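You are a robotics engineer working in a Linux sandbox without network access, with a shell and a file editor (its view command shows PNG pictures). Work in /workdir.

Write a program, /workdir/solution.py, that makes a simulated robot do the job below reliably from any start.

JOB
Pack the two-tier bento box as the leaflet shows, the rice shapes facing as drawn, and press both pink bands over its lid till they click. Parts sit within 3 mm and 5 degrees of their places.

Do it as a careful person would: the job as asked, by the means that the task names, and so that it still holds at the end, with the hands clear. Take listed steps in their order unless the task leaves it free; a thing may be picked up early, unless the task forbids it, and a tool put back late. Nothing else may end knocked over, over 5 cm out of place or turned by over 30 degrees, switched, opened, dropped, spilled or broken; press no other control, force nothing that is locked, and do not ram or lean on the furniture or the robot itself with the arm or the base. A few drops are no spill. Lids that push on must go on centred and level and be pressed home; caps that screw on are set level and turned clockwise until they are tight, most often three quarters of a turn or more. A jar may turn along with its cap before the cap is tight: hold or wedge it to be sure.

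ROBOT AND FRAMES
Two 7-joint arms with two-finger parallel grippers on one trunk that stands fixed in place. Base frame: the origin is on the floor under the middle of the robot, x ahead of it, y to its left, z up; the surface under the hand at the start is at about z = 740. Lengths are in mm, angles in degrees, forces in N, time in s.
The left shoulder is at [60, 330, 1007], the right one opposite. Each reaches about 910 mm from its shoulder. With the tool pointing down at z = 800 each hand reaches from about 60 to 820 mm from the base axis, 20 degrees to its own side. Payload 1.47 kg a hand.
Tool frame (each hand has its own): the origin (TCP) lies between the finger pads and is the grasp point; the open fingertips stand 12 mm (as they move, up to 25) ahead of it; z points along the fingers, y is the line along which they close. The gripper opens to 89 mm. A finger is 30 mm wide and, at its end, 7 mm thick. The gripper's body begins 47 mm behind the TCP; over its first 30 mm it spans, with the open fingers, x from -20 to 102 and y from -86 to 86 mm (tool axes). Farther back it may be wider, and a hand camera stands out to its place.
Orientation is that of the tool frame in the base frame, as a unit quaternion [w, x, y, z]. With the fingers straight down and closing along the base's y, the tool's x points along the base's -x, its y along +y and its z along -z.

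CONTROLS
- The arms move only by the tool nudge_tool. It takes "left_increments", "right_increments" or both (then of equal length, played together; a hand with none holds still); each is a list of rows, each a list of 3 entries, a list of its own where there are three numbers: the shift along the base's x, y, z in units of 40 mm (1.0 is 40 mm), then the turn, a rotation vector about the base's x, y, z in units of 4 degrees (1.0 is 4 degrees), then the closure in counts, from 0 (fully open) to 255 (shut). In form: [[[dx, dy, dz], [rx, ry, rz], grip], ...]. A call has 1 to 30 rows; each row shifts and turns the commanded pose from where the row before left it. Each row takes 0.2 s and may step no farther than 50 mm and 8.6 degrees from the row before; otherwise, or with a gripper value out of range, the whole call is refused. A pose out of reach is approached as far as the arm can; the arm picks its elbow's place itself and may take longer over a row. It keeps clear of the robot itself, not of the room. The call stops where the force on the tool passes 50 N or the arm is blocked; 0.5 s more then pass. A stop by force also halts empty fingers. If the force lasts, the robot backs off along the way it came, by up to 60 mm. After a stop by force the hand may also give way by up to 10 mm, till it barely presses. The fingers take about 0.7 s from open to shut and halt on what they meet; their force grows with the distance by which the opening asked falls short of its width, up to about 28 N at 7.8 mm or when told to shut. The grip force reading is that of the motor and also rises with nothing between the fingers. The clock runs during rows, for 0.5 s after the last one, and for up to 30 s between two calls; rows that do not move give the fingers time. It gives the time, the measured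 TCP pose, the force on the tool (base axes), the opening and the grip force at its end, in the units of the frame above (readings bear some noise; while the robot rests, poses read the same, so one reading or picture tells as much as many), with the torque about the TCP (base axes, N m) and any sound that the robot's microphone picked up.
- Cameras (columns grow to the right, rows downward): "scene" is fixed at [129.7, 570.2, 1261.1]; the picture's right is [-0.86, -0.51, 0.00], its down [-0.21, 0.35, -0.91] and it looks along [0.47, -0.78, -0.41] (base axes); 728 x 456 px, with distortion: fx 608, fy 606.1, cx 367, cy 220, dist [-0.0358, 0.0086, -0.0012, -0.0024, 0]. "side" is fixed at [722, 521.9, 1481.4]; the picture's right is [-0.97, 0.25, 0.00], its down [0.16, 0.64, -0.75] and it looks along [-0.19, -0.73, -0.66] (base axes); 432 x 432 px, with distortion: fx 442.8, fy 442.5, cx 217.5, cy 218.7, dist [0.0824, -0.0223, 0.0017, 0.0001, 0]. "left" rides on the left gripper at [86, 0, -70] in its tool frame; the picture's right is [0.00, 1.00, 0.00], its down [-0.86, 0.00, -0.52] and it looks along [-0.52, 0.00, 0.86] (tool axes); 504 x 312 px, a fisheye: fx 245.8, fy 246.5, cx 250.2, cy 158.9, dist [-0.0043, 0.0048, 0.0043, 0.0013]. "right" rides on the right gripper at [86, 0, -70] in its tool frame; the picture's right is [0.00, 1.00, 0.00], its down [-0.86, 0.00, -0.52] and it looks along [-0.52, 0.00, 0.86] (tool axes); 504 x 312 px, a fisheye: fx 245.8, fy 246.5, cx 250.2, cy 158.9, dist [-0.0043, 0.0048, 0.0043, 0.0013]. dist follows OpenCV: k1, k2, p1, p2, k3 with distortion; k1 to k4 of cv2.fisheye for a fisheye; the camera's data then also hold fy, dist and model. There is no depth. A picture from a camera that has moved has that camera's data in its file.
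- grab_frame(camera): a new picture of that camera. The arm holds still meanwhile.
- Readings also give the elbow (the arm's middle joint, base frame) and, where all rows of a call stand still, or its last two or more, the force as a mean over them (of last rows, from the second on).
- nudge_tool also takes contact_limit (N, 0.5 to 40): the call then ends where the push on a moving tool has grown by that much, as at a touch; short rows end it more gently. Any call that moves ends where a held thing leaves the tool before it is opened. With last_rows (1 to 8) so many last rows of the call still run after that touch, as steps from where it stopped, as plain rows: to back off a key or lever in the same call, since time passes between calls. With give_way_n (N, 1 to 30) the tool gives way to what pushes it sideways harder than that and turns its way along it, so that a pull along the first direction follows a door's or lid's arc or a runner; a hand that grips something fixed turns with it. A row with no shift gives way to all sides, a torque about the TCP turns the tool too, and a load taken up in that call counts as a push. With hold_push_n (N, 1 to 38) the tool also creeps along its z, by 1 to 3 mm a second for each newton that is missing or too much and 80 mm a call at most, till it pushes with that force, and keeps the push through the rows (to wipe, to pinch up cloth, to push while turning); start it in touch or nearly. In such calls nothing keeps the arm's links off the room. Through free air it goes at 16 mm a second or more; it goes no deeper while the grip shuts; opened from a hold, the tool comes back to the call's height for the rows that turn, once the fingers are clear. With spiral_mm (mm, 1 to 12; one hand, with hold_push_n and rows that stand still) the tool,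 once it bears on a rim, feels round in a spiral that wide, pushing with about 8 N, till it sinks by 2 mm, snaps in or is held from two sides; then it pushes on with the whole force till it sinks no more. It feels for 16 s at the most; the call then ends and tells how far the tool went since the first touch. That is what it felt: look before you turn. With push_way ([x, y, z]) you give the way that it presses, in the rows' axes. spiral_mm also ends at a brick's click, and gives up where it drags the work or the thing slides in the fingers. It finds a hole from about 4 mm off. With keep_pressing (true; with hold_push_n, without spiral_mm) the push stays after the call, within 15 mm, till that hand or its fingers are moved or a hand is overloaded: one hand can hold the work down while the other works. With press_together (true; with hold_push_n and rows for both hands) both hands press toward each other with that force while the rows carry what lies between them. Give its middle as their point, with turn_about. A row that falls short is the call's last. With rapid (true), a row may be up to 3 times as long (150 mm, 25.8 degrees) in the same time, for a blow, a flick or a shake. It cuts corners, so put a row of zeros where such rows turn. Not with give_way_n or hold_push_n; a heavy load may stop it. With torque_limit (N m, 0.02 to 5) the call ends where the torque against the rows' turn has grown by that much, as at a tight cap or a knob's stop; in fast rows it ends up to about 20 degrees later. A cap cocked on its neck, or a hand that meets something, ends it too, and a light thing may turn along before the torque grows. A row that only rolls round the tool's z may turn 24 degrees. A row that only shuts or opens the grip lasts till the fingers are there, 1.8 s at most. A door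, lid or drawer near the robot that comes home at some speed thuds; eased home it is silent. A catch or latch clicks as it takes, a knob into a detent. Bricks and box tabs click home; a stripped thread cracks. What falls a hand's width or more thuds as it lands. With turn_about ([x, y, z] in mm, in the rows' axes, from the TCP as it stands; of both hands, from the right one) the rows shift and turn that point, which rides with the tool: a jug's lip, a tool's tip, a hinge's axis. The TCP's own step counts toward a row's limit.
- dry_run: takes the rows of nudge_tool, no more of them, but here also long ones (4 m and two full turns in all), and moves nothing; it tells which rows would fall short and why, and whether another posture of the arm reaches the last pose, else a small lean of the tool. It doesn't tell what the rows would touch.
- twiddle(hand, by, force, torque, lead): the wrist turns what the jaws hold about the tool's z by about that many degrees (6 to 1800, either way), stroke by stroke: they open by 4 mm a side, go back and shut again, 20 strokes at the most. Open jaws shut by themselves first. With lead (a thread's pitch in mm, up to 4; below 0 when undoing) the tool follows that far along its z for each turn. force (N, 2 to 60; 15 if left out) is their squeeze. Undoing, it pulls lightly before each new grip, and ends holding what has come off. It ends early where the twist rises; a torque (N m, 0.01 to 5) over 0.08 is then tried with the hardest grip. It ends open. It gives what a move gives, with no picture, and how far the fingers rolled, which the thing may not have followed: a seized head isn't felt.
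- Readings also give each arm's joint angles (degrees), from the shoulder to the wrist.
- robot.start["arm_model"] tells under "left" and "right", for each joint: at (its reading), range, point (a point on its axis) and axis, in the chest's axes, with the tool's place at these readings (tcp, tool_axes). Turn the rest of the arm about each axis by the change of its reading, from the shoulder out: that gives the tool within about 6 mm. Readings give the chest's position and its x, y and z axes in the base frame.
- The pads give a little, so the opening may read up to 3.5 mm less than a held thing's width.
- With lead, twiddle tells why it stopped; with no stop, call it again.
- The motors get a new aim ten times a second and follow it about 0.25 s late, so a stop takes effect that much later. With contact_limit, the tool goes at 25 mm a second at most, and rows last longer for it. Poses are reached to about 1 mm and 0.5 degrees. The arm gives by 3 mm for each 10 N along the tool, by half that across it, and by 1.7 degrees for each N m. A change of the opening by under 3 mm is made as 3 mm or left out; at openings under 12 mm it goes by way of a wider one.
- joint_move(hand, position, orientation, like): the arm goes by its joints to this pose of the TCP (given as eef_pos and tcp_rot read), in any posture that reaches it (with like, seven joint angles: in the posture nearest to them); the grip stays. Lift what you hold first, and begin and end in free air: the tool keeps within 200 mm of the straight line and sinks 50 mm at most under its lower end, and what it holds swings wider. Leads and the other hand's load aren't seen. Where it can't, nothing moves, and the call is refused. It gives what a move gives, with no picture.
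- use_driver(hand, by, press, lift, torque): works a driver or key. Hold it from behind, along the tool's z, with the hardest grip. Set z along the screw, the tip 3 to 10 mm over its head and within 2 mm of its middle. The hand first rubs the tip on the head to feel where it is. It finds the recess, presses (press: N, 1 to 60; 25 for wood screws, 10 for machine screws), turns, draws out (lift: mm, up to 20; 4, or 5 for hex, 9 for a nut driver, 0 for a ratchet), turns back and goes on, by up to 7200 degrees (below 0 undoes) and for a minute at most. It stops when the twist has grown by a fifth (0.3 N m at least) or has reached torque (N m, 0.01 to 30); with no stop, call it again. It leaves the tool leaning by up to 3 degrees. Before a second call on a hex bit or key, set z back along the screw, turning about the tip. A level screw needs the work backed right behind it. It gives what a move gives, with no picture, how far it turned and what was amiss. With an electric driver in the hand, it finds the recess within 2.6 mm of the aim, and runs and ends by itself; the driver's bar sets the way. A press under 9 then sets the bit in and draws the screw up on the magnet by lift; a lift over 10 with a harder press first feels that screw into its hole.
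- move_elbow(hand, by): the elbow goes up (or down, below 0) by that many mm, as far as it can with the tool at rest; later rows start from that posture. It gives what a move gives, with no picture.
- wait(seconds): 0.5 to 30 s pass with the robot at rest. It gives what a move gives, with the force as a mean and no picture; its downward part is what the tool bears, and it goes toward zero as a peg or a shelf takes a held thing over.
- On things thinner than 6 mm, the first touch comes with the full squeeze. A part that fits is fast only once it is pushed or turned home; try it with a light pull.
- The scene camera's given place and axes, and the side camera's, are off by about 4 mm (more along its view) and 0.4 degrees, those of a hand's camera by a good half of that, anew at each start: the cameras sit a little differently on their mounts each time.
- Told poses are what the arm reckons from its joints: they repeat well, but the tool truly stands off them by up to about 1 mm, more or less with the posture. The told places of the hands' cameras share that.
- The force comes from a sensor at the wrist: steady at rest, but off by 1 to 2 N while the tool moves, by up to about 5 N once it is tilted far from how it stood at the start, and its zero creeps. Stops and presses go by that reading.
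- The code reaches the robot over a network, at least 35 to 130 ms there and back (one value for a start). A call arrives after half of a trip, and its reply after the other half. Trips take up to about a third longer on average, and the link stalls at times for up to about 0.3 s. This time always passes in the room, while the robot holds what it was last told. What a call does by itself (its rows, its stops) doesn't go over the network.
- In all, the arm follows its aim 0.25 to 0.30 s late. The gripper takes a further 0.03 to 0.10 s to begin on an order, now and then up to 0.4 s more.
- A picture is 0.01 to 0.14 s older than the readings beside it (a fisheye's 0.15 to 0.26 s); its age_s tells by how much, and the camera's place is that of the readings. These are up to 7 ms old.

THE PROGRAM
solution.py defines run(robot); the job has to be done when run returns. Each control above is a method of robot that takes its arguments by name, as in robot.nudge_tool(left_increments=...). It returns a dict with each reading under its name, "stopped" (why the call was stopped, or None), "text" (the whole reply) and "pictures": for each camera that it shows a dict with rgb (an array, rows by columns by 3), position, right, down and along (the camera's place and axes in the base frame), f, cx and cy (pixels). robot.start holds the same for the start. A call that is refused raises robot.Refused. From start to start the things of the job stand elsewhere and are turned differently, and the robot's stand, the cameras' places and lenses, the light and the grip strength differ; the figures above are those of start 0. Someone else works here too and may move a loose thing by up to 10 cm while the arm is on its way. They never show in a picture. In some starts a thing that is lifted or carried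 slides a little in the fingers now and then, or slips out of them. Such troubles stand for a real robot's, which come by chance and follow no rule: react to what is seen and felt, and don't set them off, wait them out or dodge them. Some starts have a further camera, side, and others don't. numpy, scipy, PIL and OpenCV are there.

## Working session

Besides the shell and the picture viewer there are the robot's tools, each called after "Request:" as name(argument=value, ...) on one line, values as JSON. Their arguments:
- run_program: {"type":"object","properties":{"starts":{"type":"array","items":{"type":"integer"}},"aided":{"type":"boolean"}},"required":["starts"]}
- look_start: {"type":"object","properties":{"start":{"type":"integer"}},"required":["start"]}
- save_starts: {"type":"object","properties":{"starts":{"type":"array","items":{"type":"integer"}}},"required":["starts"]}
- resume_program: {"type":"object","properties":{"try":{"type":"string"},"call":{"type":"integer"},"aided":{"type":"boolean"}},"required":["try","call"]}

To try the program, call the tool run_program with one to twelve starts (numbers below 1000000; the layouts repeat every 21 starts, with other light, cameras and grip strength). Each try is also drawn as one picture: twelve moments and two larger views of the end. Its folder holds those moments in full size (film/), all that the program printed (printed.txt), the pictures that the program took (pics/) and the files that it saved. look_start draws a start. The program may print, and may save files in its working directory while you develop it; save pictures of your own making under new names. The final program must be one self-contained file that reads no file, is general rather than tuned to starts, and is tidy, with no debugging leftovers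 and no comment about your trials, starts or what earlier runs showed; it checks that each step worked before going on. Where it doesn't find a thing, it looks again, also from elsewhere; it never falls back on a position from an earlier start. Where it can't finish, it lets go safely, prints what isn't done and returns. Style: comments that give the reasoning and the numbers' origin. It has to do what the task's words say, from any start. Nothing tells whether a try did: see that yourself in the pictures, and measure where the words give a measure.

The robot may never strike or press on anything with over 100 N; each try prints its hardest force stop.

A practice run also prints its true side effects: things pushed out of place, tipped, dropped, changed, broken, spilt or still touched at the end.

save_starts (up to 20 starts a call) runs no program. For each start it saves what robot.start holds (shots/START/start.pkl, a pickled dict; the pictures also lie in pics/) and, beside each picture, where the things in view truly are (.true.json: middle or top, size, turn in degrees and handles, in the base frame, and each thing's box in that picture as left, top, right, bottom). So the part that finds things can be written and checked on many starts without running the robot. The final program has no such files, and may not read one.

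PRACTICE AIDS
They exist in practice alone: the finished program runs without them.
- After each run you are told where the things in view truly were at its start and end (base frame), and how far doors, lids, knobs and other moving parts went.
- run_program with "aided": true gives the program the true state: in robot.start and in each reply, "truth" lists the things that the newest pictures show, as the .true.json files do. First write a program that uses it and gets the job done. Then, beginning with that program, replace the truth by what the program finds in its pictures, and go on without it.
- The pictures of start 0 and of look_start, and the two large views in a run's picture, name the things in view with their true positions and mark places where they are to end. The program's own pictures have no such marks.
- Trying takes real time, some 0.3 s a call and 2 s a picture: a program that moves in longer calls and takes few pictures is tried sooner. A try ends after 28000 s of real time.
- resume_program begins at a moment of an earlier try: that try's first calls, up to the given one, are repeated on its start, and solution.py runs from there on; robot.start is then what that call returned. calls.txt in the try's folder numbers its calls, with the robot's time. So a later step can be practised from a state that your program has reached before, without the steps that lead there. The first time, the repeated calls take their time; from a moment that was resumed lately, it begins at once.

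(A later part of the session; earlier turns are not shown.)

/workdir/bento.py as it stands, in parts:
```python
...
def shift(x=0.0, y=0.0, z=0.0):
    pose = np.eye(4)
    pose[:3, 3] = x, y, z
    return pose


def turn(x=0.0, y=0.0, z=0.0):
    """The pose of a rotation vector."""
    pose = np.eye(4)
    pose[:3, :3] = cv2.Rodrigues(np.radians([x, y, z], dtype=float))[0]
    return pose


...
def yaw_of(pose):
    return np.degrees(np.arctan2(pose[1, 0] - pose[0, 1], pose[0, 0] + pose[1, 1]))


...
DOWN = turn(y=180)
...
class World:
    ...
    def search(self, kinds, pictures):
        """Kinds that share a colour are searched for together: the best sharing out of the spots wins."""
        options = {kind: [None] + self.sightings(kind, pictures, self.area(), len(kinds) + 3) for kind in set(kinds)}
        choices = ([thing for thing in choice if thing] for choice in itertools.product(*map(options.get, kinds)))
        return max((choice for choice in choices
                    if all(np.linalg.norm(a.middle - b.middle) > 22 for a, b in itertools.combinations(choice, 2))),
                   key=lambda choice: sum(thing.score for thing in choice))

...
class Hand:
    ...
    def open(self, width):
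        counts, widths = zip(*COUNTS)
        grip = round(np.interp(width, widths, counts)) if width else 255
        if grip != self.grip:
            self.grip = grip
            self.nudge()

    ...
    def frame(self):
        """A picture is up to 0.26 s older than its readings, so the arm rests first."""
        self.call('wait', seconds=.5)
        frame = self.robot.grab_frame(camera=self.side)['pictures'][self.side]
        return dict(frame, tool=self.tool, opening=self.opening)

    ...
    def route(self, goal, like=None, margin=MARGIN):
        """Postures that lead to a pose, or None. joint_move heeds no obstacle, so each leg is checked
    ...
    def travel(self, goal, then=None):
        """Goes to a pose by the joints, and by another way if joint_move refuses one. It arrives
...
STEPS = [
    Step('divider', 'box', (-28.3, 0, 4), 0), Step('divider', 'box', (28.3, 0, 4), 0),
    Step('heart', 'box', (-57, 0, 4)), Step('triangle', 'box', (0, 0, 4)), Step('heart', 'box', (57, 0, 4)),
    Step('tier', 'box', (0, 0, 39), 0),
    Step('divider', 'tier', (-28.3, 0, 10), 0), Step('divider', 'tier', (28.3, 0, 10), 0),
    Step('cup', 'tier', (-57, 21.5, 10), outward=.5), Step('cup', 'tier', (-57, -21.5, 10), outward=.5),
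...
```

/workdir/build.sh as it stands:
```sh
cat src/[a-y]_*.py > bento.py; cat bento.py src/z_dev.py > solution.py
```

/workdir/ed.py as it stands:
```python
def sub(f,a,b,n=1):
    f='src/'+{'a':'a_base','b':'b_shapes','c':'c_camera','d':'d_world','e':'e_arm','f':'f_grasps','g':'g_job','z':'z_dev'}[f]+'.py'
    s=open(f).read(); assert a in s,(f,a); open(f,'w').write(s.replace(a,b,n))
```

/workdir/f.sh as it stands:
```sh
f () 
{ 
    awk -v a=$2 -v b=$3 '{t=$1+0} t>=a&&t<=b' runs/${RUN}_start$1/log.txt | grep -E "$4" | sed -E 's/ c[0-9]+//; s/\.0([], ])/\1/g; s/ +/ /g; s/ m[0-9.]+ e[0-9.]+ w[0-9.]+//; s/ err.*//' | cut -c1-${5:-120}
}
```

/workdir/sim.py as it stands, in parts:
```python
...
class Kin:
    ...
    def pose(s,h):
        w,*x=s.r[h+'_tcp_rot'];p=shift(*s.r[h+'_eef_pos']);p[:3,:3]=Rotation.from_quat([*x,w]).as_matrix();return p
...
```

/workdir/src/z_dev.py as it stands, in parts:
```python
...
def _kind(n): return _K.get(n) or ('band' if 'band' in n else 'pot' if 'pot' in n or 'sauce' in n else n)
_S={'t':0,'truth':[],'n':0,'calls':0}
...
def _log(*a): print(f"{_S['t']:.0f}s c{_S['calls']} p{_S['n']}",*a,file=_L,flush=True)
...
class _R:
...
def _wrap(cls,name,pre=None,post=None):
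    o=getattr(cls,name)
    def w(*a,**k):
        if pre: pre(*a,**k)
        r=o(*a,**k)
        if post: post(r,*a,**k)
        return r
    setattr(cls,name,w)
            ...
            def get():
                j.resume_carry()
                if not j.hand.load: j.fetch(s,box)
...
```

```bash
cd /workdir; RUN=040; . ./f.sh; f 40 262 284 . 150; f 40 655 668 . 150;  f 44 280 295 . 150; f 45 835 848 . 150; grep -h "RESULT band" runs/040_*/log.txt | cut -d' ' -f6- | cut -c1-70;  grep -h "RESULT \(meat\|tom\)" runs/040_*/log.txt | cut -d' ' -f6- | sed 's/y[-0-9.]* t[0-9.]*//g' | cut -c1-100
```

```text
269s p33 locate triangle 558.8,-20.6,740 y-91.5 t0 m0.28 | true [563, -21, 753] y-92 t0
269s p33 take left 556.9,-17,773.8 y-151.5 t0 [54.6 41.6 39.4 48. ]
277s p34 hover 559.1,-20.6,739.7 y-91.7 t0 | true [563, -21, 753] y-92 t0
280s p34 grip 39.9 3.7 [0. 0. 0.1]
280s p34 .. nudge_tool stopped in row 1 (left hand): the held thing left the tool; the commanded pose is now the measured one [([556.6, -16.7, 775.7],
280s p34 SETBACK the left hand did not get there (stopped in row 1 (left hand
283s p34 load 39.9 3.6 | true [563, -21, 753] y-92 t0
283s p34 == triangle (0, 0, 4)
657s p73 locate meatball 358.8,-100.9,740 y164.9 t0 m0.42 | true [359, -100, 752] y116 t0
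657s p73 take right 358.8,-100.9,781.5 y-150.1 t0 [38. 24.4 21.6 24.8]
663s p74 hover 358.8,-100.4,739.7 y164.9 t0 | true [359, -100, 752] y116 t0
665s p74 grip 22.5 2.4 [-0.3 -0.2 -0.1]
666s p74 .. nudge_tool stopped in row 1 (right hand): the held thing left the tool; the commanded pose is now the measured one [([358.4, -100.7, 783.6
666s p74 SETBACK the right hand did not get there (stopped in row 1 (right ha
668s p74 load 22.5 2.4 | true [359, -100, 752] y116 t0
668s p74 == meatball (-56.7, 21.5, 11.5)
288s p34 hover 830.5,-516.6,749 y80.6 t0 | true [826, -516, 762] y81 t0
291s p34 grip 40 1.3 [ 0. -0.3 -0.3]
292s p34 .. nudge_tool stopped in row 1 (right hand): the held thing left the tool; the commanded pose is now the measured one [([825.8, -507.3, 788.2
292s p34 SETBACK the right hand did not get there (stopped in row 1 (right ha
294s p34 load 40 1.3 
294s p34 == triangle (0, 0, 4)
836s p94 locate roll 400.1,-237,740 y14.8 t0 m0.54 | true [400, -238, 753] y-78 t0
836s p94 take right 400.1,-237,783.9 y-90.2 t0 [47. 35.3 33. 37.5]
843s p95 hover 399.8,-236.6,740 y14.8 t0 | true [400, -238, 753] y-78 t0
845s p95 grip 33.2 1.6 [-0.7 -0.4 0.7]
846s p95 .. nudge_tool stopped in row 1 (right hand): the held thing left the tool; the commanded pose is now the measured one [([399.9, -236.5, 786.5
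846s p95 SETBACK the right hand did not get there (stopped in row 1 (right ha
848s p95 load 33.2 1.2 | true [400, -238, 753] y-78 t0
848s p95 == roll (0, -21.5, 10)
RESULT band [1.6 0.8] 0.2,-1.6,-0.0 y-0.8 t0.0 m0.36 e0.60 w0.41 
RESULT band [1.6 0.2] 1.3,-0.9,0.0 y0.2 t0.0 m0.39 e0.62 w0.40 
RESULT band [0.3 0.1] 0.0,0.3,0.0 y-0.1 t0.0 m0.38 e0.61 w0.38 
RESULT band [2.2 0.5] 1.3,-1.7,0.0 y-0.5 t0.0 m0.34 e0.57 w0.42 
RESULT band [2.1 0.6] 0.6,-2.0,0.0 y-0.6 t0.0 m0.18 e0.31 w0.27 
RESULT band [2.3 0.1] 2.2,-0.7,0.0 y-0.1 t0.0 m0.19 e0.33 w0.27 
RESULT band [1.2 0.4] -0.5,-1.1,-0.0 y0.4 t0.0 m0.45 e0.63 w0.35 
RESULT band [1.4 0.6] 1.3,-0.7,0.0 y-0.6 t0.0 m0.48 e0.67 w0.50 
RESULT band [2.4 0.6] -0.5,-2.3,0.0 y0.6 t0.0 m0.49 e0.65 w0.44 
RESULT band [2.8 0.2] 1.9,-2.1,0.0 y0.2 t0.0 m0.48 e0.66 w0.50 
RESULT band [1.9 0.6] 0.2,-1.9,0.0 y-0.6 t0.0 m0.41 e0.64 w0.49 
RESULT band [2.1 0.3] 1.7,-1.3,0.0 y0.3 t0.0 m0.37 e0.61 w0.49 
RESULT band [1.6 0. ] -0.6,-1.4,0.0 y-0.0 t0.0 m0.44 e0.64 w0.45 
RESULT band [1.3 0.7] 0.6,-1.1,0.0 y-0.7 t0.0 m0.47 e0.70 w0.57 
RESULT band [0.9 0.2] -0.7,-0.7,0.0 y0.2 t0.0 m0.43 e0.61 w0.39 
RESULT band [1.3 0.1] 0.9,-0.9,0.0 y0.1 t0.0 m0.48 e0.66 w0.38 
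RESULT meatball [0.7 0. ] 0.7,-0.0,0.0  mo0.28 true [-0.5  0.1]  z793.0
RESULT tomato [0.2 0. ] 0.0,-0.2,0.0  mo0.33 true [-0.2  0.1]  z793.0
RESULT meatball [1.3 0. ] 1.2,0.5,0.0  mo0.28 true [0.3 0.5]  z793.0
RESULT tomato [0.8 0. ] 0.7,-0.2,0.0  mo0.40 true [ 0.  -0.4]  z793.0
RESULT meatball [0.2 0. ] 0.2,0.0,0.0  mo0.25 true [-0.3  0.5]  z793.0
RESULT tomato [0.4 0. ] -0.3,0.3,0.0  mo0.32 true [-1.2  0.3]  z793.0
RESULT meatball [1.3 0. ] 1.2,0.5,0.0  mo0.27 true [-0.5  0. ]  z793.0
RESULT tomato [0.4 0. ] 0.2,0.3,-0.0  mo0.39 true [-1.1  0.1]  z793.0
RESULT meatball [2. 0.] 0.8,-1.9,0.0  mo0.28 true [ 1.4 -2.4]  z793.0
RESULT tomato [1. 0.] -1.0,-0.2,0.0  mo0.31 true [-0.9  0.5]  z793.0
RESULT meatball [2.1 0. ] 0.5,-2.0,0.0  mo0.28 true [ 1.  -2.5]  z793.0
RESULT tomato [0.9 0. ] -0.8,-0.5,0.0  mo0.38 true [-0.6 -1.2]  z793.0
RESULT meatball [1.1 0. ] 0.7,0.7,0.0  mo0.27 true [0.6 1.3]  z791.0
RESULT tomato [0.2 0. ] -0.2,0.0,-0.0  mo0.27 true [-0.1 -1. ]  z793.0
RESULT meatball [0.9 0. ] 0.7,0.5,0.0  mo0.27 true [0.6 1.2]  z791.0
RESULT tomato [0.2 0. ] -0.2,0.0,0.0  mo0.27 true [-1.2  0.2]  z793.0
RESULT meatball [3.1 0. ] 2.4,2.0,0.0  mo0.23 true [2.1 1.5]  z787.0
RESULT meatball [2.3 0. ] 1.5,1.8,0.0  mo0.26 true [1.1 1.5]  z787.0
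RESULT meatball [2.5 0. ] 1.5,2.0,0.0  mo0.24 true [1.1 1.5]  z787.0
RESULT meatball [1.7 0. ] 0.4,1.6,0.0  mo0.24 true [0.1 0.5]  z787.0
RESULT tomato [1. 0.] -1.0,0.0,0.0  mo0.25 true [-0.7 -0.5]  z793.0
RESULT meatball [1.3 0. ] 1.1,0.6,0.0  mo0.27 true [1.1 0.6]  z787.0
RESULT tomato [0.9 0. ] -0.7,-0.5,0.0  mo0.28 true [-0.8 -0.2]  z793.0
RESULT meatball [1.5 0. ] 1.5,0.0,0.0  mo0.24 true [1.4 0.9]  z793.0
RESULT tomato [0.7 0. ] 0.5,0.5,-0.0  mo0.37 true [-0.   0.7]  z793.0
RESULT meatball [1.1 0. ] 1.0,0.5,-0.0  mo0.19 true [1.2 0.4]  z793.0
RESULT tomato [0.6 0. ] 0.5,0.3,0.0  mo0.23 true [ 0.1 -0.7]  z793.0
RESULT meatball [1.6 0. ] -0.1,-1.6,0.0  mo0.26 true [-1.2 -1.1]  z793.0
RESULT tomato [1.2 0. ] 0.7,1.0,0.0  mo0.31 true [0.5 1. ]  z793.0
RESULT meatball [1.2 0. ] -0.4,-1.1,0.0  mo0.22 true [-0.3 -1.6]  z793.0
RESULT tomato [2.1 0. ] -0.9,1.9,0.0  mo0.32 true [-1.3  1.6]  z793.0
RESULT meatball [1.7 0. ] 0.5,-1.6,0.0  mo0.30 true [-0.3 -1.5]  z793.0
RESULT tomato [0.9 0. ] -0.5,0.8,0.0  mo0.36 true [-0.3  0.5]  z793.0
RESULT meatball [1.6 0. ] 0.2,-1.6,0.0  mo0.30 true [-0.3 -1.5]  z793.0
RESULT tomato [0.8 0. ] -0.3,0.8,0.0  mo0.31 true [-0.3  0.6]  z793.0
```

```bash
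cd /workdir; grep -h -A3 "hover cup" runs/03[6-8]_*/log.txt runs/040_*/log.txt | grep -E "grip 2|left the" | awk '{printf "%s/%s ", $5,$6}' | cut -c1-900; echo; for f in runs/03[6-9]_*/log.txt runs/040_*/log.txt; do awk -v f=$(echo $f | cut -c6-17) '/hover/{k=$5;t0=$1+0} /grip /{g=$5"/"$6} /left the tool/{if($0~/\.\./){p=1;c=$5" "$9;t=$1+0}} /  load/{if(p){print f,t,"+"t-t0,k,c,g,"->",$5"/"$6;p=0}} /slipped/{print f,$1,"+"$1-t0,"   SLIP",k,p?"(notice " c ")":"";p=0}' $f; done | sed 's/_start/_/;s/\/l*//' | column -c 200
```

```text
bash: column: command not found
```

```bash
cd /workdir; cat > sl.py <<'E'
import glob,re,sys
cups=[]
for f in sorted(sum((glob.glob(f'runs/{r}_*/log.txt') for r in sys.argv[1:]),[])):
    k=None;out=[];p=None
    for l in open(f):
        t=int(l.split('s')[0]) if l[:1].isdigit() else 0
        if m:=re.search(r' locate ([a-z ]+) ',l): k=m[1][:4]
        if m:=re.search(r'  grip (\S+) (\S+)',l):
            g=m[1]+'/'+m[2];t0=t
            if k=='cup' and float(m[1])<30: cups.append(g)
        if '..' in l and 'left the tool' in l: p=f"{k}+{t-t0}{'J' if 'joint' in l else 'n'}z{float(re.search(r'\(\[\S+ \S+ ([\d.]+)',l)[1]) if '([' in l else 0:.0f}"
        if m:=re.search(r'  load (\S+) (\S+)',l):
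            if p: out.append(f"{p} {g}>{m[1]}/{m[2]}");p=None
            if k=='cup' and float(m[1])<30: cups[-1]+='>'+m[1]
        if 'slipped' in l: out.append(f'SLIP {k}+{t-t0}'+(f' ({p})' if p else ''));p=None
    if out: print(f[5:8],f.split('start')[1][:-8],'; '.join(out))
print(*cups)
E
python sl.py 036 037 038 040
```

```text
036 0 tria+0nz775 40.1/2.7>40.1/3.0
036 12 tria+1nz784 40.0/2.6>40.0/2.8
036 16 hear+4Jz840 43.6/3.5>42.0/0.1; toma+3nz845 22.3/2.8>20.8/0.1; SLIP band+12 (band+10nz960)
036 2 roll+0nz796 33.3/2.0>33.3/1.3
037 22 hear+8Jz888 42.8/4.5>41.2/0.1; SLIP hear+9; hear+46nz773 39.2/1.9>39.2/1.9; roll+4Jz895 33.2/1.8>32.5/0.0; SLIP roll+5; roll+13nz776 32.8/1.9>32.8/1.7
037 25 toma+39nz790 22.4/2.0>22.4/2.7; SLIP fish+12
037 26 tria+0nz785 39.6/2.4>39.6/2.0; hear+1nz781 41.2/1.5>41.2/1.5
037 27 tria+1nz776 39.9/2.8>39.9/2.2; tria+28nz774 39.9/2.4>39.9/2.1
037 28 hear+41nz776 42.3/3.6>42.3/3.0; tria+42nz774 39.9/4.1>39.9/3.9; roll+43nz793 33.6/1.5>33.6/1.4
037 30 hear+0nz776 42.8/2.6>42.8/2.7; tier+3Jz863 4.0/26.2>0.0/22.0; SLIP tier+4; meat+3nz836 23.2/3.1>21.7/0.1; SLIP meat+10; meat+3Jz845 23.9/5.6>21.7/0.1; SLIP meat+10; pot+3nz829 29.6/18.6>26.8/0.1; SLIP pot+4
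038 16 tier+2nz856 4.0/26.3>0.0/23.2; SLIP tier+4; divi+2nz850 4.0/25.9>0.0/22.9; SLIP divi+4
038 22 divi+3nz849 4.0/25.9>0.0/23.0; SLIP divi+4
038 31 SLIP cup+17
038 32 tria+0nz775 40.0/1.7>40.0/1.2; roll+36nz774 33.6/2.0>33.6/1.8; roll+29nz784 33.3/2.3>33.3/1.8; fish+52nz779 30.8/1.7>30.8/1.7
038 35 tria+1nz785 40.5/2.8>40.0/2.5; meat+1nz784 22.3/1.9>22.3/1.6
038 9 box+4Jz989 3.9/25.7>0.0/22.9; SLIP box+6; box+5Jz824 3.9/26.0>0.0/22.6; SLIP box+7; divi+7Jz864 3.9/25.7>0.0/22.8; SLIP divi+9; divi+4Jz890 32.8/28.0>0.0/19.9; SLIP divi+6
040 40 tria+0nz776 39.9/3.7>39.9/3.6; meat+1nz784 22.5/2.4>22.5/2.4; roll+46nz773 33.2/1.3>33.2/1.2
040 41 toma+39nz790 22.1/1.6>22.1/1.4
040 43 roll+62nz779 33.2/2.0>33.2/1.2
040 44 tria+1nz788 40.0/1.3>40.0/1.3
040 45 roll+1nz786 33.2/1.6>33.2/1.2; fish+35nz778 31.2/1.9>31.2/2.3
040 46 tria+43nz782 39.6/1.9>39.6/1.5; SLIP toma+17 (toma+16nz834)
23.5/0.0>23.5 23.3/0.0>23.3 23.6/0.0>23.6 24.0/0.0>24.0 24.4/0.1>24.4 23.6/0.0>23.6 23.7/0.1>23.7 23.1/0.1>23.1 23.5/0.0>23.5 24.0/0.0>24.0 24.4/0.1>24.4 23.9/0.1>23.9 24.0/0.0>24.0 23.7/0.0>23.7 23.2/0.0>23.2 23.9/0.1>23.9 23.7/0.1>23.7 23.7/0.2>23.7 24.5/0.0>24.1 24.1/0.0>24.1 24.0/0.1>24.0 23.6/0.1>23.6 23.2/0.1>23.2 23.9/0.0>23.9 24.0/0.1>24.0 23.6/0.2>23.6 24.1/0.1>24.1 23.8/0.1>23.8 23.1/0.1>23.1 24.1/0.0>24.1 24.0/0.1>24.0 24.0/0.0>23.5 23.5/0.0>23.5 23.5/0.1>23.5 23.9/0.0>23.9 23.7/0.2>23.7 24.4/0.0>24.4 23.9/0.1>23.9 23.9/0.1>23.9 23.5/0.1>23.5 24.1/0.0>24.1 24.1/0.0>23.5 23.9/0.1>23.9 23.7/0.0>23.7 23.1/0.0>23.1 24.0/0.0>24.0 23.6/0.1>23.6 23.2/0.0>23.2 24.3/0.1>24.3 23.9/0.1>23.9 24.0/0.1>24.0 23.5/0.1>23.5 24.0/0.0>24.0 24.0/0.0>24.0
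```

```bash
cd /workdir; python - <<'E'
from ed import sub
sub('z',"_run=run\n",'''def _ends(j):
    if not _S['truth'] or _S.get('ends') or len(j.done)<len(STEPS): return
    _S['ends']=1;b=j.stack[0];seen={};H=j.hand
    for s,d in itertools.product((-1,1),(70,100,130)):
        g=shift(b.pose[0,3],b.pose[1,3]+s*d,910)@turn(z=90*s)@turn(y=0)@DOWN
        for g in g,shift(y=-s*d*2+s*40)@g:
            if H.route(g): H.travel(g);H.frame();seen.update({(t['name'],tuple(t['centre'])):t for t in _S['truth']})
    B=next(t for t in seen.values() if t['name']=='bento box')
    for t in seen.values():
        if _kind(t['name']) in('band','pot','fish cake'): _log(' ENDS',t['name'],turn(z=-yaw_of(b.pose))[:3,:3]@(np.array(t['centre'])-B['centre']),t['yaw']-B['yaw'],t['tilt'])
_wrap(Job,'finish',pre=_ends)
_run=run
''')
E
sh build.sh
```

```text
(no output)
```

Request:
run_program(starts=[9,16,22,30,48,49,50,52], aided=true)

```text
start 9: the program ran to its end; ended at 1767 s after 1348 calls; force stops 0; side effects: none; picture: runs/041_start9/film.png
truly, at the start (base frame, mm): bento box middle [670.0, -125.0, 763.0], turned -90.0 degrees; upper bento tier middle [512.0, 61.0, 766.0], turned 81.0 degrees; bento lid middle [800.0, -125.0, 760.0], turned -92.0 degrees; green divider middle [747.0, 167.0, 764.0], turned -95.0 degrees; green divider middle [743.0, 128.0, 764.0], turned -95.0 degrees; green divider middle [740.0, 88.0, 764.0], turned -95.0 degrees; green divider middle [736.0, 48.0, 764.0], turned -95.0 degrees; heart onigiri middle [523.0, -317.0, 762.0], turned 168.0 degrees; heart onigiri middle [690.0, -466.0, 753.0], turned 21.0 degrees; triangle onigiri middle [384.0, -293.0, 753.0], turned 124.0 degrees; orange food cup middle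 [394.0, -132.0, 750.0], turned 8.0 degrees; omelette roll middle [776.0, -325.0, 762.0], turned -1.0 degrees; orange food cup middle [772.0, -436.0, 759.0], turned 3.0 degrees; omelette roll middle [700.0, -391.0, 762.0], turned 53.0 degrees; cherry tomato middle [827.0, -270.0, 761.0], turned -150.0 degrees; meatball middle [462.0, -379.0, 752.0], turned -111.0 degrees
truly, at the end (base frame, mm): bento box middle [301.0, 24.0, 762.0], turned 90.0 degrees; upper bento tier middle [301.0, 23.0, 804.0], turned 90.0 degrees; bento lid middle [800.0, -125.0, 760.0], turned -92.0 degrees; green divider middle [301.0, -5.0, 805.0], turned -90.0 degrees; green divider middle [300.0, 52.0, 805.0], turned -90.0 degrees; green divider middle [300.0, -5.0, 760.0], turned 90.0 degrees; green divider middle [301.0, 52.0, 760.0], turned 90.0 degrees; heart onigiri middle [301.0, 80.0, 757.0], turned -90.0 degrees; heart onigiri middle [301.0, -34.0, 757.0], turned -91.0 degrees; triangle onigiri middle [305.0, 25.0, 757.0], turned -91.0 degrees; orange food cup middle [323.0, 80.0, 799.0], turned 129.0 degrees; omelette roll middle [776.0, -325.0, 762.0], turned -1.0 degrees; orange food cup middle [279.0, 79.0, 799.0], turned -116.0 degrees; omelette roll middle [700.0, -391.0, 762.0], turned 53.0 degrees; cherry tomato middle [827.0, -270.0, 761.0], turned -150.0 degrees; meatball middle [451.0, 423.0, 753.0], turned -71.0 degrees
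Giving up: the meatball is not to be seen.
Not packed: meatball, tomato, roll, roll, fish cake, pot, lid, band, band.
end 1767s calls 1348 pics 290 real 1285

start 16: the program ran to its end; ended at 2855 s after 1923 calls; force stops 0; side effects: bento band1 is still touched; picture: runs/041_start16/film.png
truly, at the start (base frame, mm): bento box middle [673.0, -120.0, 763.0], turned -91.0 degrees; upper bento tier middle [747.0, 95.0, 766.0], turned 93.0 degrees; bento lid middle [800.0, -125.0, 760.0], turned -92.0 degrees; green divider middle [639.0, 140.0, 764.0], turned -119.0 degrees; green divider middle [619.0, 105.0, 764.0], turned -119.0 degrees; green divider middle [600.0, 70.0, 764.0], turned -119.0 degrees; green divider middle [580.0, 35.0, 764.0], turned -119.0 degrees; heart onigiri middle [389.0, -410.0, 753.0], turned 17.0 degrees; heart onigiri middle [568.0, -230.0, 761.0], turned -62.0 degrees; triangle onigiri middle [382.0, -190.0, 753.0], turned -30.0 degrees; orange food cup middle [827.0, -389.0, 759.0], turned -18.0 degrees; omelette roll middle [692.0, -270.0, 762.0], turned 36.0 degrees; orange food cup middle [358.0, -306.0, 750.0], turned -104.0 degrees; omelette roll middle [614.0, -327.0, 762.0], turned 42.0 degrees; cherry tomato middle [554.0, -323.0, 761.0], turned -137.0 degrees; meatball middle [708.0, -461.0, 752.0], turned 166.0 degrees
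truly, at the end (base frame, mm): bento box middle [342.0, -15.0, 762.0], turned -90.0 degrees; upper bento tier middle [342.0, -15.0, 804.0], turned 89.0 degrees; bento lid middle [342.0, -14.0, 843.0], turned -91.0 degrees; green divider middle [342.0, -44.0, 805.0], turned -91.0 degrees; green divider middle [343.0, 14.0, 805.0], turned -91.0 degrees; green divider middle [342.0, -44.0, 760.0], turned -90.0 degrees; green divider middle [342.0, 13.0, 760.0], turned -90.0 degrees; heart onigiri middle [341.0, -73.0, 757.0], turned -90.0 degrees; heart onigiri middle [342.0, 41.0, 757.0], turned -91.0 degrees; triangle onigiri middle [346.0, -15.0, 757.0], turned -91.0 degrees; orange food cup middle [322.0, 42.0, 799.0], turned -155.0 degrees; omelette roll middle [321.0, -15.0, 802.0], turned -12.0 degrees; orange food cup middle [363.0, 42.0, 799.0], turned 166.0 degrees; omelette roll middle [363.0, -15.0, 802.0], turned 86.0 degrees; cherry tomato middle [321.0, 42.0, 805.0], turned -76.0 degrees; meatball middle [363.0, 40.0, 805.0], turned 165.0 degrees
Giving up: the band is not to be seen.
Not packed: band.
end 2855s calls 1923 pics 412 real 2632

start 22: the program ran to its end; ended at 1334 s after 978 calls; force stops 0; side effects: none; picture: runs/041_start22/film.png
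truly, at the start (base frame, mm): bento box middle [672.0, -107.0, 763.0], turned -90.0 degrees; upper bento tier middle [717.0, 97.0, 766.0], turned 75.0 degrees; bento lid middle [800.0, -125.0, 760.0], turned -92.0 degrees; green divider middle [564.0, 146.0, 764.0], turned -116.0 degrees; green divider middle [547.0, 110.0, 764.0], turned -116.0 degrees; green divider middle [529.0, 74.0, 764.0], turned -116.0 degrees; green divider middle [512.0, 38.0, 764.0], turned -116.0 degrees; heart onigiri middle [590.0, -464.0, 753.0], turned 21.0 degrees; heart onigiri middle [510.0, -378.0, 762.0], turned 105.0 degrees; triangle onigiri middle [444.0, -243.0, 753.0], turned 119.0 degrees; orange food cup middle [422.0, -427.0, 750.0], turned -60.0 degrees; omelette roll middle [842.0, -436.0, 758.0], turned 139.0 degrees; orange food cup middle [419.0, -340.0, 750.0], turned 128.0 degrees; omelette roll middle [616.0, -391.0, 762.0], turned 129.0 degrees; cherry tomato middle [658.0, -246.0, 752.0], turned 40.0 degrees; meatball middle [758.0, -228.0, 752.0], turned 136.0 degrees
truly, at the end (base frame, mm): bento box middle [318.0, -36.0, 762.0], turned 90.0 degrees; upper bento tier middle [318.0, -36.0, 804.0], turned 90.0 degrees; bento lid middle [318.0, -35.0, 843.0], turned -90.0 degrees; green divider middle [318.0, -64.0, 805.0], turned -90.0 degrees; green divider middle [319.0, -7.0, 805.0], turned -90.0 degrees; green divider middle [319.0, -64.0, 760.0], turned -90.0 degrees; green divider middle [319.0, -7.0, 760.0], turned -90.0 degrees; heart onigiri middle [318.0, -93.0, 757.0], turned -90.0 degrees; heart onigiri middle [318.0, 21.0, 757.0], turned -90.0 degrees; triangle onigiri middle [317.0, -40.0, 757.0], turned 150.0 degrees; orange food cup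 middle [297.0, 20.0, 799.0], turned -150.0 degrees; omelette roll middle [297.0, -36.0, 802.0], turned -102.0 degrees; orange food cup middle [340.0, 20.0, 799.0], turned 23.0 degrees; omelette roll middle [339.0, -36.0, 802.0], turned 82.0 degrees; cherry tomato middle [297.0, 22.0, 805.0], turned -6.0 degrees; meatball middle [341.0, 20.0, 805.0], turned -135.0 degrees
end 1334s calls 978 pics 160 real 1098

start 30: the program ran to its end; ended at 1684 s after 1199 calls; force stops 0; side effects: none; picture: runs/041_start30/film.png
truly, at the start (base frame, mm): bento box middle [670.0, -125.0, 763.0], turned -90.0 degrees; upper bento tier middle [512.0, 61.0, 766.0], turned 81.0 degrees; bento lid middle [800.0, -125.0, 760.0], turned -92.0 degrees; green divider middle [747.0, 167.0, 764.0], turned -95.0 degrees; green divider middle [743.0, 127.0, 764.0], turned -95.0 degrees; green divider middle [740.0, 87.0, 764.0], turned -95.0 degrees; green divider middle [736.0, 48.0, 764.0], turned -95.0 degrees; heart onigiri middle [523.0, -317.0, 762.0], turned 168.0 degrees; heart onigiri middle [690.0, -466.0, 753.0], turned 21.0 degrees; triangle onigiri middle [384.0, -293.0, 753.0], turned 124.0 degrees; orange food cup middle [394.0, -132.0, 750.0], turned 8.0 degrees; omelette roll middle [776.0, -325.0, 762.0], turned -1.0 degrees; orange food cup middle [772.0, -436.0, 759.0], turned 3.0 degrees; omelette roll middle [700.0, -391.0, 762.0], turned 53.0 degrees; cherry tomato middle [827.0, -270.0, 761.0], turned -150.0 degrees; meatball middle [462.0, -379.0, 752.0], turned -111.0 degrees
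truly, at the end (base frame, mm): bento box middle [300.0, 25.0, 762.0], turned 89.0 degrees; upper bento tier middle [299.0, 25.0, 804.0], turned 89.0 degrees; bento lid middle [300.0, 26.0, 843.0], turned 89.0 degrees; green divider middle [300.0, -2.0, 805.0], turned -91.0 degrees; green divider middle [299.0, 54.0, 805.0], turned -91.0 degrees; green divider middle [300.0, -3.0, 760.0], turned 89.0 degrees; green divider middle [300.0, 54.0, 760.0], turned 89.0 degrees; heart onigiri middle [300.0, 82.0, 757.0], turned -90.0 degrees; heart onigiri middle [299.0, -32.0, 757.0], turned -90.0 degrees; triangle onigiri middle [304.0, 25.0, 757.0], turned -92.0 degrees; orange food cup middle [321.0, 80.0, 799.0], turned 127.0 degrees; omelette roll middle [278.0, 25.0, 802.0], turned -152.0 degrees; orange food cup middle [279.0, 83.0, 799.0], turned -116.0 degrees; omelette roll middle [321.0, 26.0, 802.0], turned 80.0 degrees; cherry tomato middle [279.0, 83.0, 805.0], turned -121.0 degrees; meatball middle [321.0, 81.0, 805.0], turned -10.0 degrees
end 1684s calls 1199 pics 195 real 1465

start 48: the program ran to its end; ended at 1402 s after 1091 calls; force stops 0; side effects: none; picture: runs/041_start48/film.png
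truly, at the start (base frame, mm): bento box middle [667.0, -130.0, 763.0], turned -92.0 degrees; upper bento tier middle [771.0, 99.0, 766.0], turned -105.0 degrees; bento lid middle [800.0, -125.0, 760.0], turned -92.0 degrees; green divider middle [579.0, 146.0, 764.0], turned -60.0 degrees; green divider middle [599.0, 111.0, 764.0], turned -60.0 degrees; green divider middle [619.0, 77.0, 764.0], turned -60.0 degrees; green divider middle [640.0, 42.0, 764.0], turned -60.0 degrees; heart onigiri middle [732.0, -265.0, 762.0], turned 75.0 degrees; heart onigiri middle [501.0, -36.0, 753.0], turned -156.0 degrees; triangle onigiri middle [385.0, -340.0, 753.0], turned 18.0 degrees; orange food cup middle [455.0, -381.0, 750.0], turned -47.0 degrees; omelette roll middle [687.0, -415.0, 762.0], turned 96.0 degrees; orange food cup middle [621.0, -263.0, 759.0], turned -133.0 degrees; omelette roll middle [577.0, -389.0, 762.0], turned -60.0 degrees; cherry tomato middle [592.0, -468.0, 752.0], turned 47.0 degrees; meatball middle [884.0, -387.0, 752.0], turned -175.0 degrees
truly, at the end (base frame, mm): bento box middle [337.0, -34.0, 762.0], turned -90.0 degrees; upper bento tier middle [337.0, -33.0, 804.0], turned -90.0 degrees; bento lid middle [337.0, -32.0, 843.0], turned -90.0 degrees; green divider middle [338.0, -62.0, 761.0], turned -90.0 degrees; green divider middle [337.0, -5.0, 761.0], turned -91.0 degrees; green divider middle [337.0, -5.0, 805.0], turned -90.0 degrees; green divider middle [337.0, -62.0, 805.0], turned -91.0 degrees; heart onigiri middle [337.0, -91.0, 757.0], turned -91.0 degrees; heart onigiri middle [337.0, 24.0, 757.0], turned -90.0 degrees; triangle onigiri middle [341.0, -33.0, 757.0], turned -91.0 degrees; orange food cup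 middle [317.0, 20.0, 799.0], turned -153.0 degrees; omelette roll middle [316.0, -32.0, 802.0], turned 110.0 degrees; orange food cup middle [359.0, 22.0, 799.0], turned 18.0 degrees; omelette roll middle [358.0, -33.0, 802.0], turned 122.0 degrees; cherry tomato middle [317.0, 24.0, 806.0], turned -162.0 degrees; meatball middle [359.0, 23.0, 805.0], turned -72.0 degrees
end 1402s calls 1091 pics 172 real 1143

start 49: the program crashed; ended at 2218 s after 944 calls; force stops 0; side effects: none; picture: runs/041_start49/film.png
truly, at the start (base frame, mm): bento box middle [673.0, -123.0, 763.0], turned -91.0 degrees; upper bento tier middle [799.0, 117.0, 766.0], turned -92.0 degrees; bento lid middle [804.0, -128.0, 760.0], turned -89.0 degrees; green divider middle [539.0, 153.0, 764.0], turned -94.0 degrees; green divider middle [536.0, 113.0, 764.0], turned -94.0 degrees; green divider middle [533.0, 74.0, 764.0], turned -94.0 degrees; green divider middle [530.0, 34.0, 764.0], turned -94.0 degrees; heart onigiri middle [566.0, -246.0, 759.0], turned 12.0 degrees; heart onigiri middle [522.0, -448.0, 760.0], turned -132.0 degrees; triangle onigiri middle [458.0, -279.0, 753.0], turned -94.0 degrees; orange food cup middle [494.0, -150.0, 750.0], turned -86.0 degrees; omelette roll middle [569.0, -363.0, 762.0], turned 5.0 degrees; orange food cup middle [882.0, -394.0, 750.0], turned -158.0 degrees; omelette roll middle [710.0, -273.0, 762.0], turned 97.0 degrees; cherry tomato middle [669.0, -465.0, 752.0], turned 64.0 degrees; meatball middle [532.0, -313.0, 761.0], turned 160.0 degrees
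truly, at the end (base frame, mm): bento box middle [320.0, -38.0, 762.0], turned 90.0 degrees; upper bento tier middle [799.0, 117.0, 766.0], turned -92.0 degrees; bento lid middle [804.0, -128.0, 760.0], turned -89.0 degrees; green divider middle [539.0, 153.0, 764.0], turned -94.0 degrees; green divider middle [536.0, 113.0, 764.0], turned -94.0 degrees; green divider middle [320.0, -66.0, 760.0], turned -90.0 degrees; green divider middle [320.0, -10.0, 760.0], turned 90.0 degrees; heart onigiri middle [320.0, -95.0, 759.0], turned -149.0 degrees; heart onigiri middle [320.0, 19.0, 757.0], turned -90.0 degrees; triangle onigiri middle [319.0, -34.0, 757.0], turned 29.0 degrees; orange food cup middle [494.0, -150.0, 750.0], turned -86.0 degrees; omelette roll middle [569.0, -363.0, 762.0], turned 5.0 degrees; orange food cup middle [882.0, -394.0, 750.0], turned -158.0 degrees; omelette roll middle [710.0, -273.0, 762.0], turned 96.0 degrees; cherry tomato middle [669.0, -465.0, 752.0], turned 64.0 degrees; meatball middle [532.0, -313.0, 761.0], turned 160.0 degrees

start 50: the program ran to its end; ended at 1499 s after 1108 calls; force stops 0; side effects: none; picture: runs/041_start50/film.png
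truly, at the start (base frame, mm): bento box middle [670.0, -125.0, 763.0], turned -90.0 degrees; upper bento tier middle [459.0, 60.0, 766.0], turned -60.0 degrees; bento lid middle [794.0, -114.0, 760.0], turned -92.0 degrees; green divider middle [676.0, 124.0, 764.0], turned -109.0 degrees; green divider middle [663.0, 86.0, 764.0], turned -109.0 degrees; green divider middle [651.0, 48.0, 764.0], turned -109.0 degrees; green divider middle [638.0, 10.0, 764.0], turned -109.0 degrees; heart onigiri middle [804.0, -348.0, 762.0], turned 99.0 degrees; heart onigiri middle [575.0, -244.0, 758.0], turned 88.0 degrees; triangle onigiri middle [363.0, -193.0, 753.0], turned 114.0 degrees; orange food cup middle [446.0, -462.0, 750.0], turned -22.0 degrees; omelette roll middle [606.0, -414.0, 762.0], turned 0.0 degrees; orange food cup middle [650.0, -247.0, 755.0], turned 16.0 degrees; omelette roll middle [429.0, -274.0, 753.0], turned 28.0 degrees; cherry tomato middle [743.0, -468.0, 752.0], turned 58.0 degrees; meatball middle [671.0, -394.0, 761.0], turned -16.0 degrees
truly, at the end (base frame, mm): bento box middle [302.0, -75.0, 762.0], turned -91.0 degrees; upper bento tier middle [302.0, -75.0, 804.0], turned -91.0 degrees; bento lid middle [301.0, -75.0, 843.0], turned 89.0 degrees; green divider middle [302.0, -103.0, 805.0], turned -91.0 degrees; green divider middle [302.0, -46.0, 805.0], turned -91.0 degrees; green divider middle [302.0, -104.0, 760.0], turned -91.0 degrees; green divider middle [301.0, -47.0, 760.0], turned -91.0 degrees; heart onigiri middle [300.0, -133.0, 757.0], turned -90.0 degrees; heart onigiri middle [302.0, -19.0, 757.0], turned -91.0 degrees; triangle onigiri middle [306.0, -75.0, 757.0], turned -91.0 degrees; orange food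 cup middle [281.0, -17.0, 799.0], turned -113.0 degrees; omelette roll middle [280.0, -75.0, 802.0], turned 147.0 degrees; orange food cup middle [324.0, -18.0, 799.0], turned 90.0 degrees; omelette roll middle [323.0, -74.0, 802.0], turned -17.0 degrees; cherry tomato middle [281.0, -17.0, 805.0], turned 164.0 degrees; meatball middle [323.0, -18.0, 805.0], turned 28.0 degrees
end 1498s calls 1108 pics 188 real 1184

start 52: the program ran to its end; ended at 1172 s after 916 calls; force stops 0; side effects: none; picture: runs/041_start52/film.png
truly, at the start (base frame, mm): bento box middle [665.0, -146.0, 763.0], turned -89.0 degrees; upper bento tier middle [737.0, 129.0, 766.0], turned -76.0 degrees; bento lid middle [785.0, -108.0, 760.0], turned -90.0 degrees; green divider middle [568.0, 150.0, 764.0], turned -77.0 degrees; green divider middle [577.0, 111.0, 764.0], turned -77.0 degrees; green divider middle [586.0, 72.0, 764.0], turned -77.0 degrees; green divider middle [595.0, 33.0, 764.0], turned -77.0 degrees; heart onigiri middle [718.0, -281.0, 762.0], turned 41.0 degrees; heart onigiri middle [430.0, -265.0, 753.0], turned -177.0 degrees; triangle onigiri middle [629.0, -437.0, 762.0], turned 108.0 degrees; orange food cup middle [506.0, -212.0, 750.0], turned 114.0 degrees; omelette roll middle [386.0, -334.0, 753.0], turned 164.0 degrees; orange food cup middle [763.0, -429.0, 759.0], turned 80.0 degrees; omelette roll middle [820.0, -312.0, 762.0], turned -152.0 degrees; cherry tomato middle [398.0, -182.0, 752.0], turned 139.0 degrees; meatball middle [530.0, -418.0, 761.0], turned -127.0 degrees
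truly, at the end (base frame, mm): bento box middle [344.0, -16.0, 762.0], turned -90.0 degrees; upper bento tier middle [344.0, -16.0, 804.0], turned -90.0 degrees; bento lid middle [344.0, -16.0, 843.0], turned 90.0 degrees; green divider middle [344.0, -44.0, 805.0], turned -90.0 degrees; green divider middle [345.0, 12.0, 805.0], turned -90.0 degrees; green divider middle [344.0, -45.0, 760.0], turned -90.0 degrees; green divider middle [344.0, 13.0, 760.0], turned -90.0 degrees; heart onigiri middle [343.0, -73.0, 757.0], turned -90.0 degrees; heart onigiri middle [344.0, 42.0, 757.0], turned -90.0 degrees; triangle onigiri middle [342.0, -19.0, 757.0], turned 150.0 degrees; orange food cup middle [367.0, 40.0, 799.0], turned -127.0 degrees; omelette roll middle [366.0, -15.0, 802.0], turned -47.0 degrees; orange food cup middle [322.0, 40.0, 799.0], turned -41.0 degrees; omelette roll middle [321.0, -16.0, 802.0], turned 43.0 degrees; cherry tomato middle [322.0, 41.0, 805.0], turned -43.0 degrees; fish cake middle [323.0, -74.0, 799.0], turned 170.0 degrees
Giving up: the right arm has no free way.
Not packed: band, band.
end 1172s calls 916 pics 141 real 970
```

```bash
cd /workdir; python sm.py 041 520; python sl.py 041 | head -8 | cut -c1-500; grep -h ENDS runs/041_*/log.txt | cut -d' ' -f5-
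```

```text
## 9 1761s worst 650.4 tomato BAD ['lid 520.8 y2 t0', 'roll 572.2 y0 t0', 'roll 561.0 y0 t0', 'tomato 650.4 y0 t0', 'meatball 365.3 y0 t0'] own:
   101:right hand did not get there; 104:box has slipped out; 694:right arm stopped on its way; 698:meatball has slipped out; 811:meatball is not to be seenx8
## 16 2848s worst 2.1 meatball BAD ['divider 0.3 y0 t180'] own: fish1.6 pot0.1 band0.6
   142:right hand did not get there; 145:divider has slipped out; 264:divider does not go in; 297:FEEL divider True; 651:FEEL tier True; 704:FEEL divider True; 1137:pot has slipped out; 1151:DRAG potx2; 1348:right arm stopped on its way; 1351:band has slipped out; 1545:band is not to be seenx4; 2366:no hand can take band; 2551:band is not to be seenx3
## 22 1286s worst 1.8 meatball BAD [] own: fish1.5 pot0.8 band1.5 band1.5
   258:triangle has moved; 482:FEEL tier True; 716:DRAG meatball; 1089:DRAG tomato
## 30 1637s worst 2.0 divider BAD [] own: fish1. pot1.7 band1.6 band1.9
   539:FEEL divider True; 689:meatball has slipped out; 1052:right arm stopped on its way; 1055:pot has slipped out; 1192:pot has moved; 1452:right arm stopped on its way; 1455:lid has slipped out; 1525:FEEL lid True
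## 48 1354s worst 4.3 cup BAD ['cup 4.3 y0 t0'] own: fish0.6 pot2. band1.3 band2.2
   599:cup is not in its place; 1030:DRAG pot; 1071:DRAG tomatox4
## 49 2218s worst 680.2 cup BAD ['tier 503.5 y2 t0', 'lid 492.3 y1 t0', 'divider 272.8 y4 t0', 'divider 248.4 y4 t0', 'heart 0.0 y59 t90', 'cup 227.6 y0 t0', 'roll 396.7 y0 t0', 'cup 680.2 y0 t0', 'roll 437.1 y0 t0', 'tomato 609.5 y0 t0', 'meatball 382.8 y0 t0'] own:
   254:right arm stopped on its way; 257:heart has slipped out; 305:REVERSED heart True []; 305:DRAG heart; 404:REVERSED heart True []; 404:DRAG heart; 469:REVERSED heart False []; 469:DRAG heart; 533:REVERSED heart False []; 533:DRAG heart; 596:REVERSED heart True []; 596:DRAG heart; 638:no hand can take heart; 788:REVERSED heart True []; 788:DRAG heart; 851:REVERSED heart False []; 851:DRAG heart; 914:REVERSED heart False []; 914:DRAG heart; 975:REVERSED heart False []; 975:DRAG heart; 1037:REVERSED heart True []; 1
## 50 1447s worst 1.5 roll BAD [] own: fish2.2 pot0.9 band1.3 band1.3
   826:right hand did not get there; 1072:right arm stopped on its way; 1075:fish cake has slipped out; 1103:REVERSED fish cake False [3.4860000610351562]; 1221:DRAG pot; 1222:left arm has no free way; 1242:DRAG pot
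## 52 1165s worst 1.5 roll BAD [] own: fish1.2 pot0.6 band2.3
   183:right hand did not get there; 186:divider has slipped out; 260:FEEL divider True; 689:right arm stopped on its way; 692:meatball has slipped out; 1101:band has slipped out; 1138:right arm has no free wayx9
041 16 divi+2nz849 4.0/25.8>0.0/22.2; SLIP divi+5; SLIP pot+17 (pot+16nz845); band+4Jz1001 22.1/27.5>0.0/22.4; SLIP band+7
041 22 toma+70nz781 22.0/2.1>22.0/1.2
041 30 SLIP meat+17; toma+34nz781 22.0/2.7>22.0/2.7; pot+8Jz823 29.6/18.0>26.8/0.0; SLIP pot+11; lid+6Jz900 48.1/28.0>0.0/21.9; SLIP lid+9
041 49 hear+40nz775 43.2/1.6>43.2/1.2; hear+5Jz836 39.7/4.2>38.0/0.1; SLIP hear+8; tria+38nz773 39.7/2.4>39.7/2.4
041 50 tria+137nz774 40.5/3.9>40.5/3.3; meat+0nz793 22.8/1.9>22.8/2.6; roll+50nz783 32.9/1.3>32.9/2.3; fish+6Jz904 31.2/1.9>30.4/0.0; SLIP fish+9
041 52 divi+3nz849 3.9/25.8>0.0/22.6; SLIP divi+6; meat+5Jz896 22.8/3.3>21.6/0.1; SLIP meat+8; SLIP band+11 (band+10nz954)
041 9 box+2nz850 3.9/26.0>0.0/22.4; SLIP box+5; meat+6Jz899 23.1/2.6>22.1/0.0; SLIP meat+10
24.4/0.1>24.4 23.6/0.1>24.0 24.5/0.0>24.5 24.0/0.1>24.0 23.6/0.0>23.6 23.2/0.1>23.2 24.4/0.1>24.1 23.7/0.0>24.1 23.7/0.0>23.7 24.3/0.1>24.3 23.9/0.1>23.9 24.3/0.0>24.3 24.0/0.1>24.0 23.7/0.1>23.7 23.1/0.1>23.1
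```

```bash
cd /workdir; RUN=041; . ./f.sh; f 52 1085 1170 . 150 | head -24; echo; f 48 560 720 "cup|toma|RESULT" 150;  f 48 1000 1150 "cup|toma" 150
```

```text
1088s p134 hover 488.6,-149.2,739.6 y98.6 t0 
1090s p134 grip 21.9 27.6 [-0.4 0. 0.1]
1096s p135 stack 343.9,-14.7,824 y-90.1 t0 | true [344, -16, 843] y90 t0
1096s p135 load 21.9 28.4 
1100s p135 .. nudge_tool stopped in row 10 (right hand): the held thing left the tool; the commanded pose is now the measured one thud [([343.6, 40.5,
1101s p135 SETBACK the band has slipped out
1103s p135 == band (-55.3, 0, -74)
1106s p136 stack 343.5,-15.6,824 y-91.2 t0 | true [344, -16, 843] y90 t0
1110s p137 stack 343.4,-15.7,824 y-91.1 t0 | true [344, -16, 843] y90 t0
1118s p138 stack 343.8,-15.8,824 y-89.6 t0 | true [344, -16, 843] y90 t0
1118s p138 RESULT band [2.3 0.1] 0.1,-2.3,-0 y-0.1 t0 
1125s p140 locate band 344,39.8,748 y-91.3 t0 m0.51 
1125s p140 take right 344,39.8,868 y178.7 t0 [27 22 0 28]
1133s p141 hover 344.4,39.5,747.6 y-91.2 t0 
1135s p141 grip 21.9 28.3 [-0.2 -0.4 0.6]
1138s p141 SETBACK the right arm has no free way
1140s p141 load 21.9 27.9 
1140s p141 == band (-55.3, 0, -74)
1140s p141 SETBACK the right arm has no free way
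1143s p141 == band (-55.3, 0, -74)
1143s p141 SETBACK the right arm has no free way
1146s p141 == band (-55.3, 0, -74)
1146s p141 SETBACK the right arm has no free way
1148s p141 == band (-55.3, 0, -74)

599s p73 RESULT cup None -0,-0,0 y0 t0 true [ 0.2 43. ] y108 t0 z789.0
599s p73 SETBACK the cup is not in its place
601s p73 == cup (-57, -21.5, 10)
622s p78 locate cup 398.7,-318.4,740 y-0 t0 m0.55 | true [398, -319, 750] y-47 t0
666s p81 RESULT cup [1.5 0. ] 1.4,-0.6,0 y-0 t0 true [ 1.9 -0.3] y-62 t0 z789.0
1053s p124 == cup (-57, 21.5, 10)
1057s p125 RESULT cup [1.5 0. ] 1.5,0.3,0 y-0 t0 true [0.9 0.3] y108 t0 z789.0
1057s p125 == cup (-57, -21.5, 10)
1071s p128 RESULT cup [3.7 0. ] 3.6,-0.5,0 y-0 t0 true [ 3.1 -0.6] y-63 t0 z789.0
1071s p128 DRAG tomato
1085s p129 RESULT cup [0.8 0. ] 0.7,-0.4,-0 y-0 t0 true [0.1 0.2] y-63 t0 z789.0
1088s p130 == tomato (-56.7, -21.5, 11.5)
1107s p133 RESULT tomato [2.9 0. ] -2.9,-0.2,0 y-0 t0 mo0.38 true [-4.3 -0.6] y-74 t106 z786.0
1107s p133 DRAG tomato
1137s p136 RESULT tomato [2.9 0. ] -2.9,0.3,0 y0 t0 mo0.37 true [-4.3 0.5] y-74 t106 z786.0
1137s p136 DRAG tomato
```

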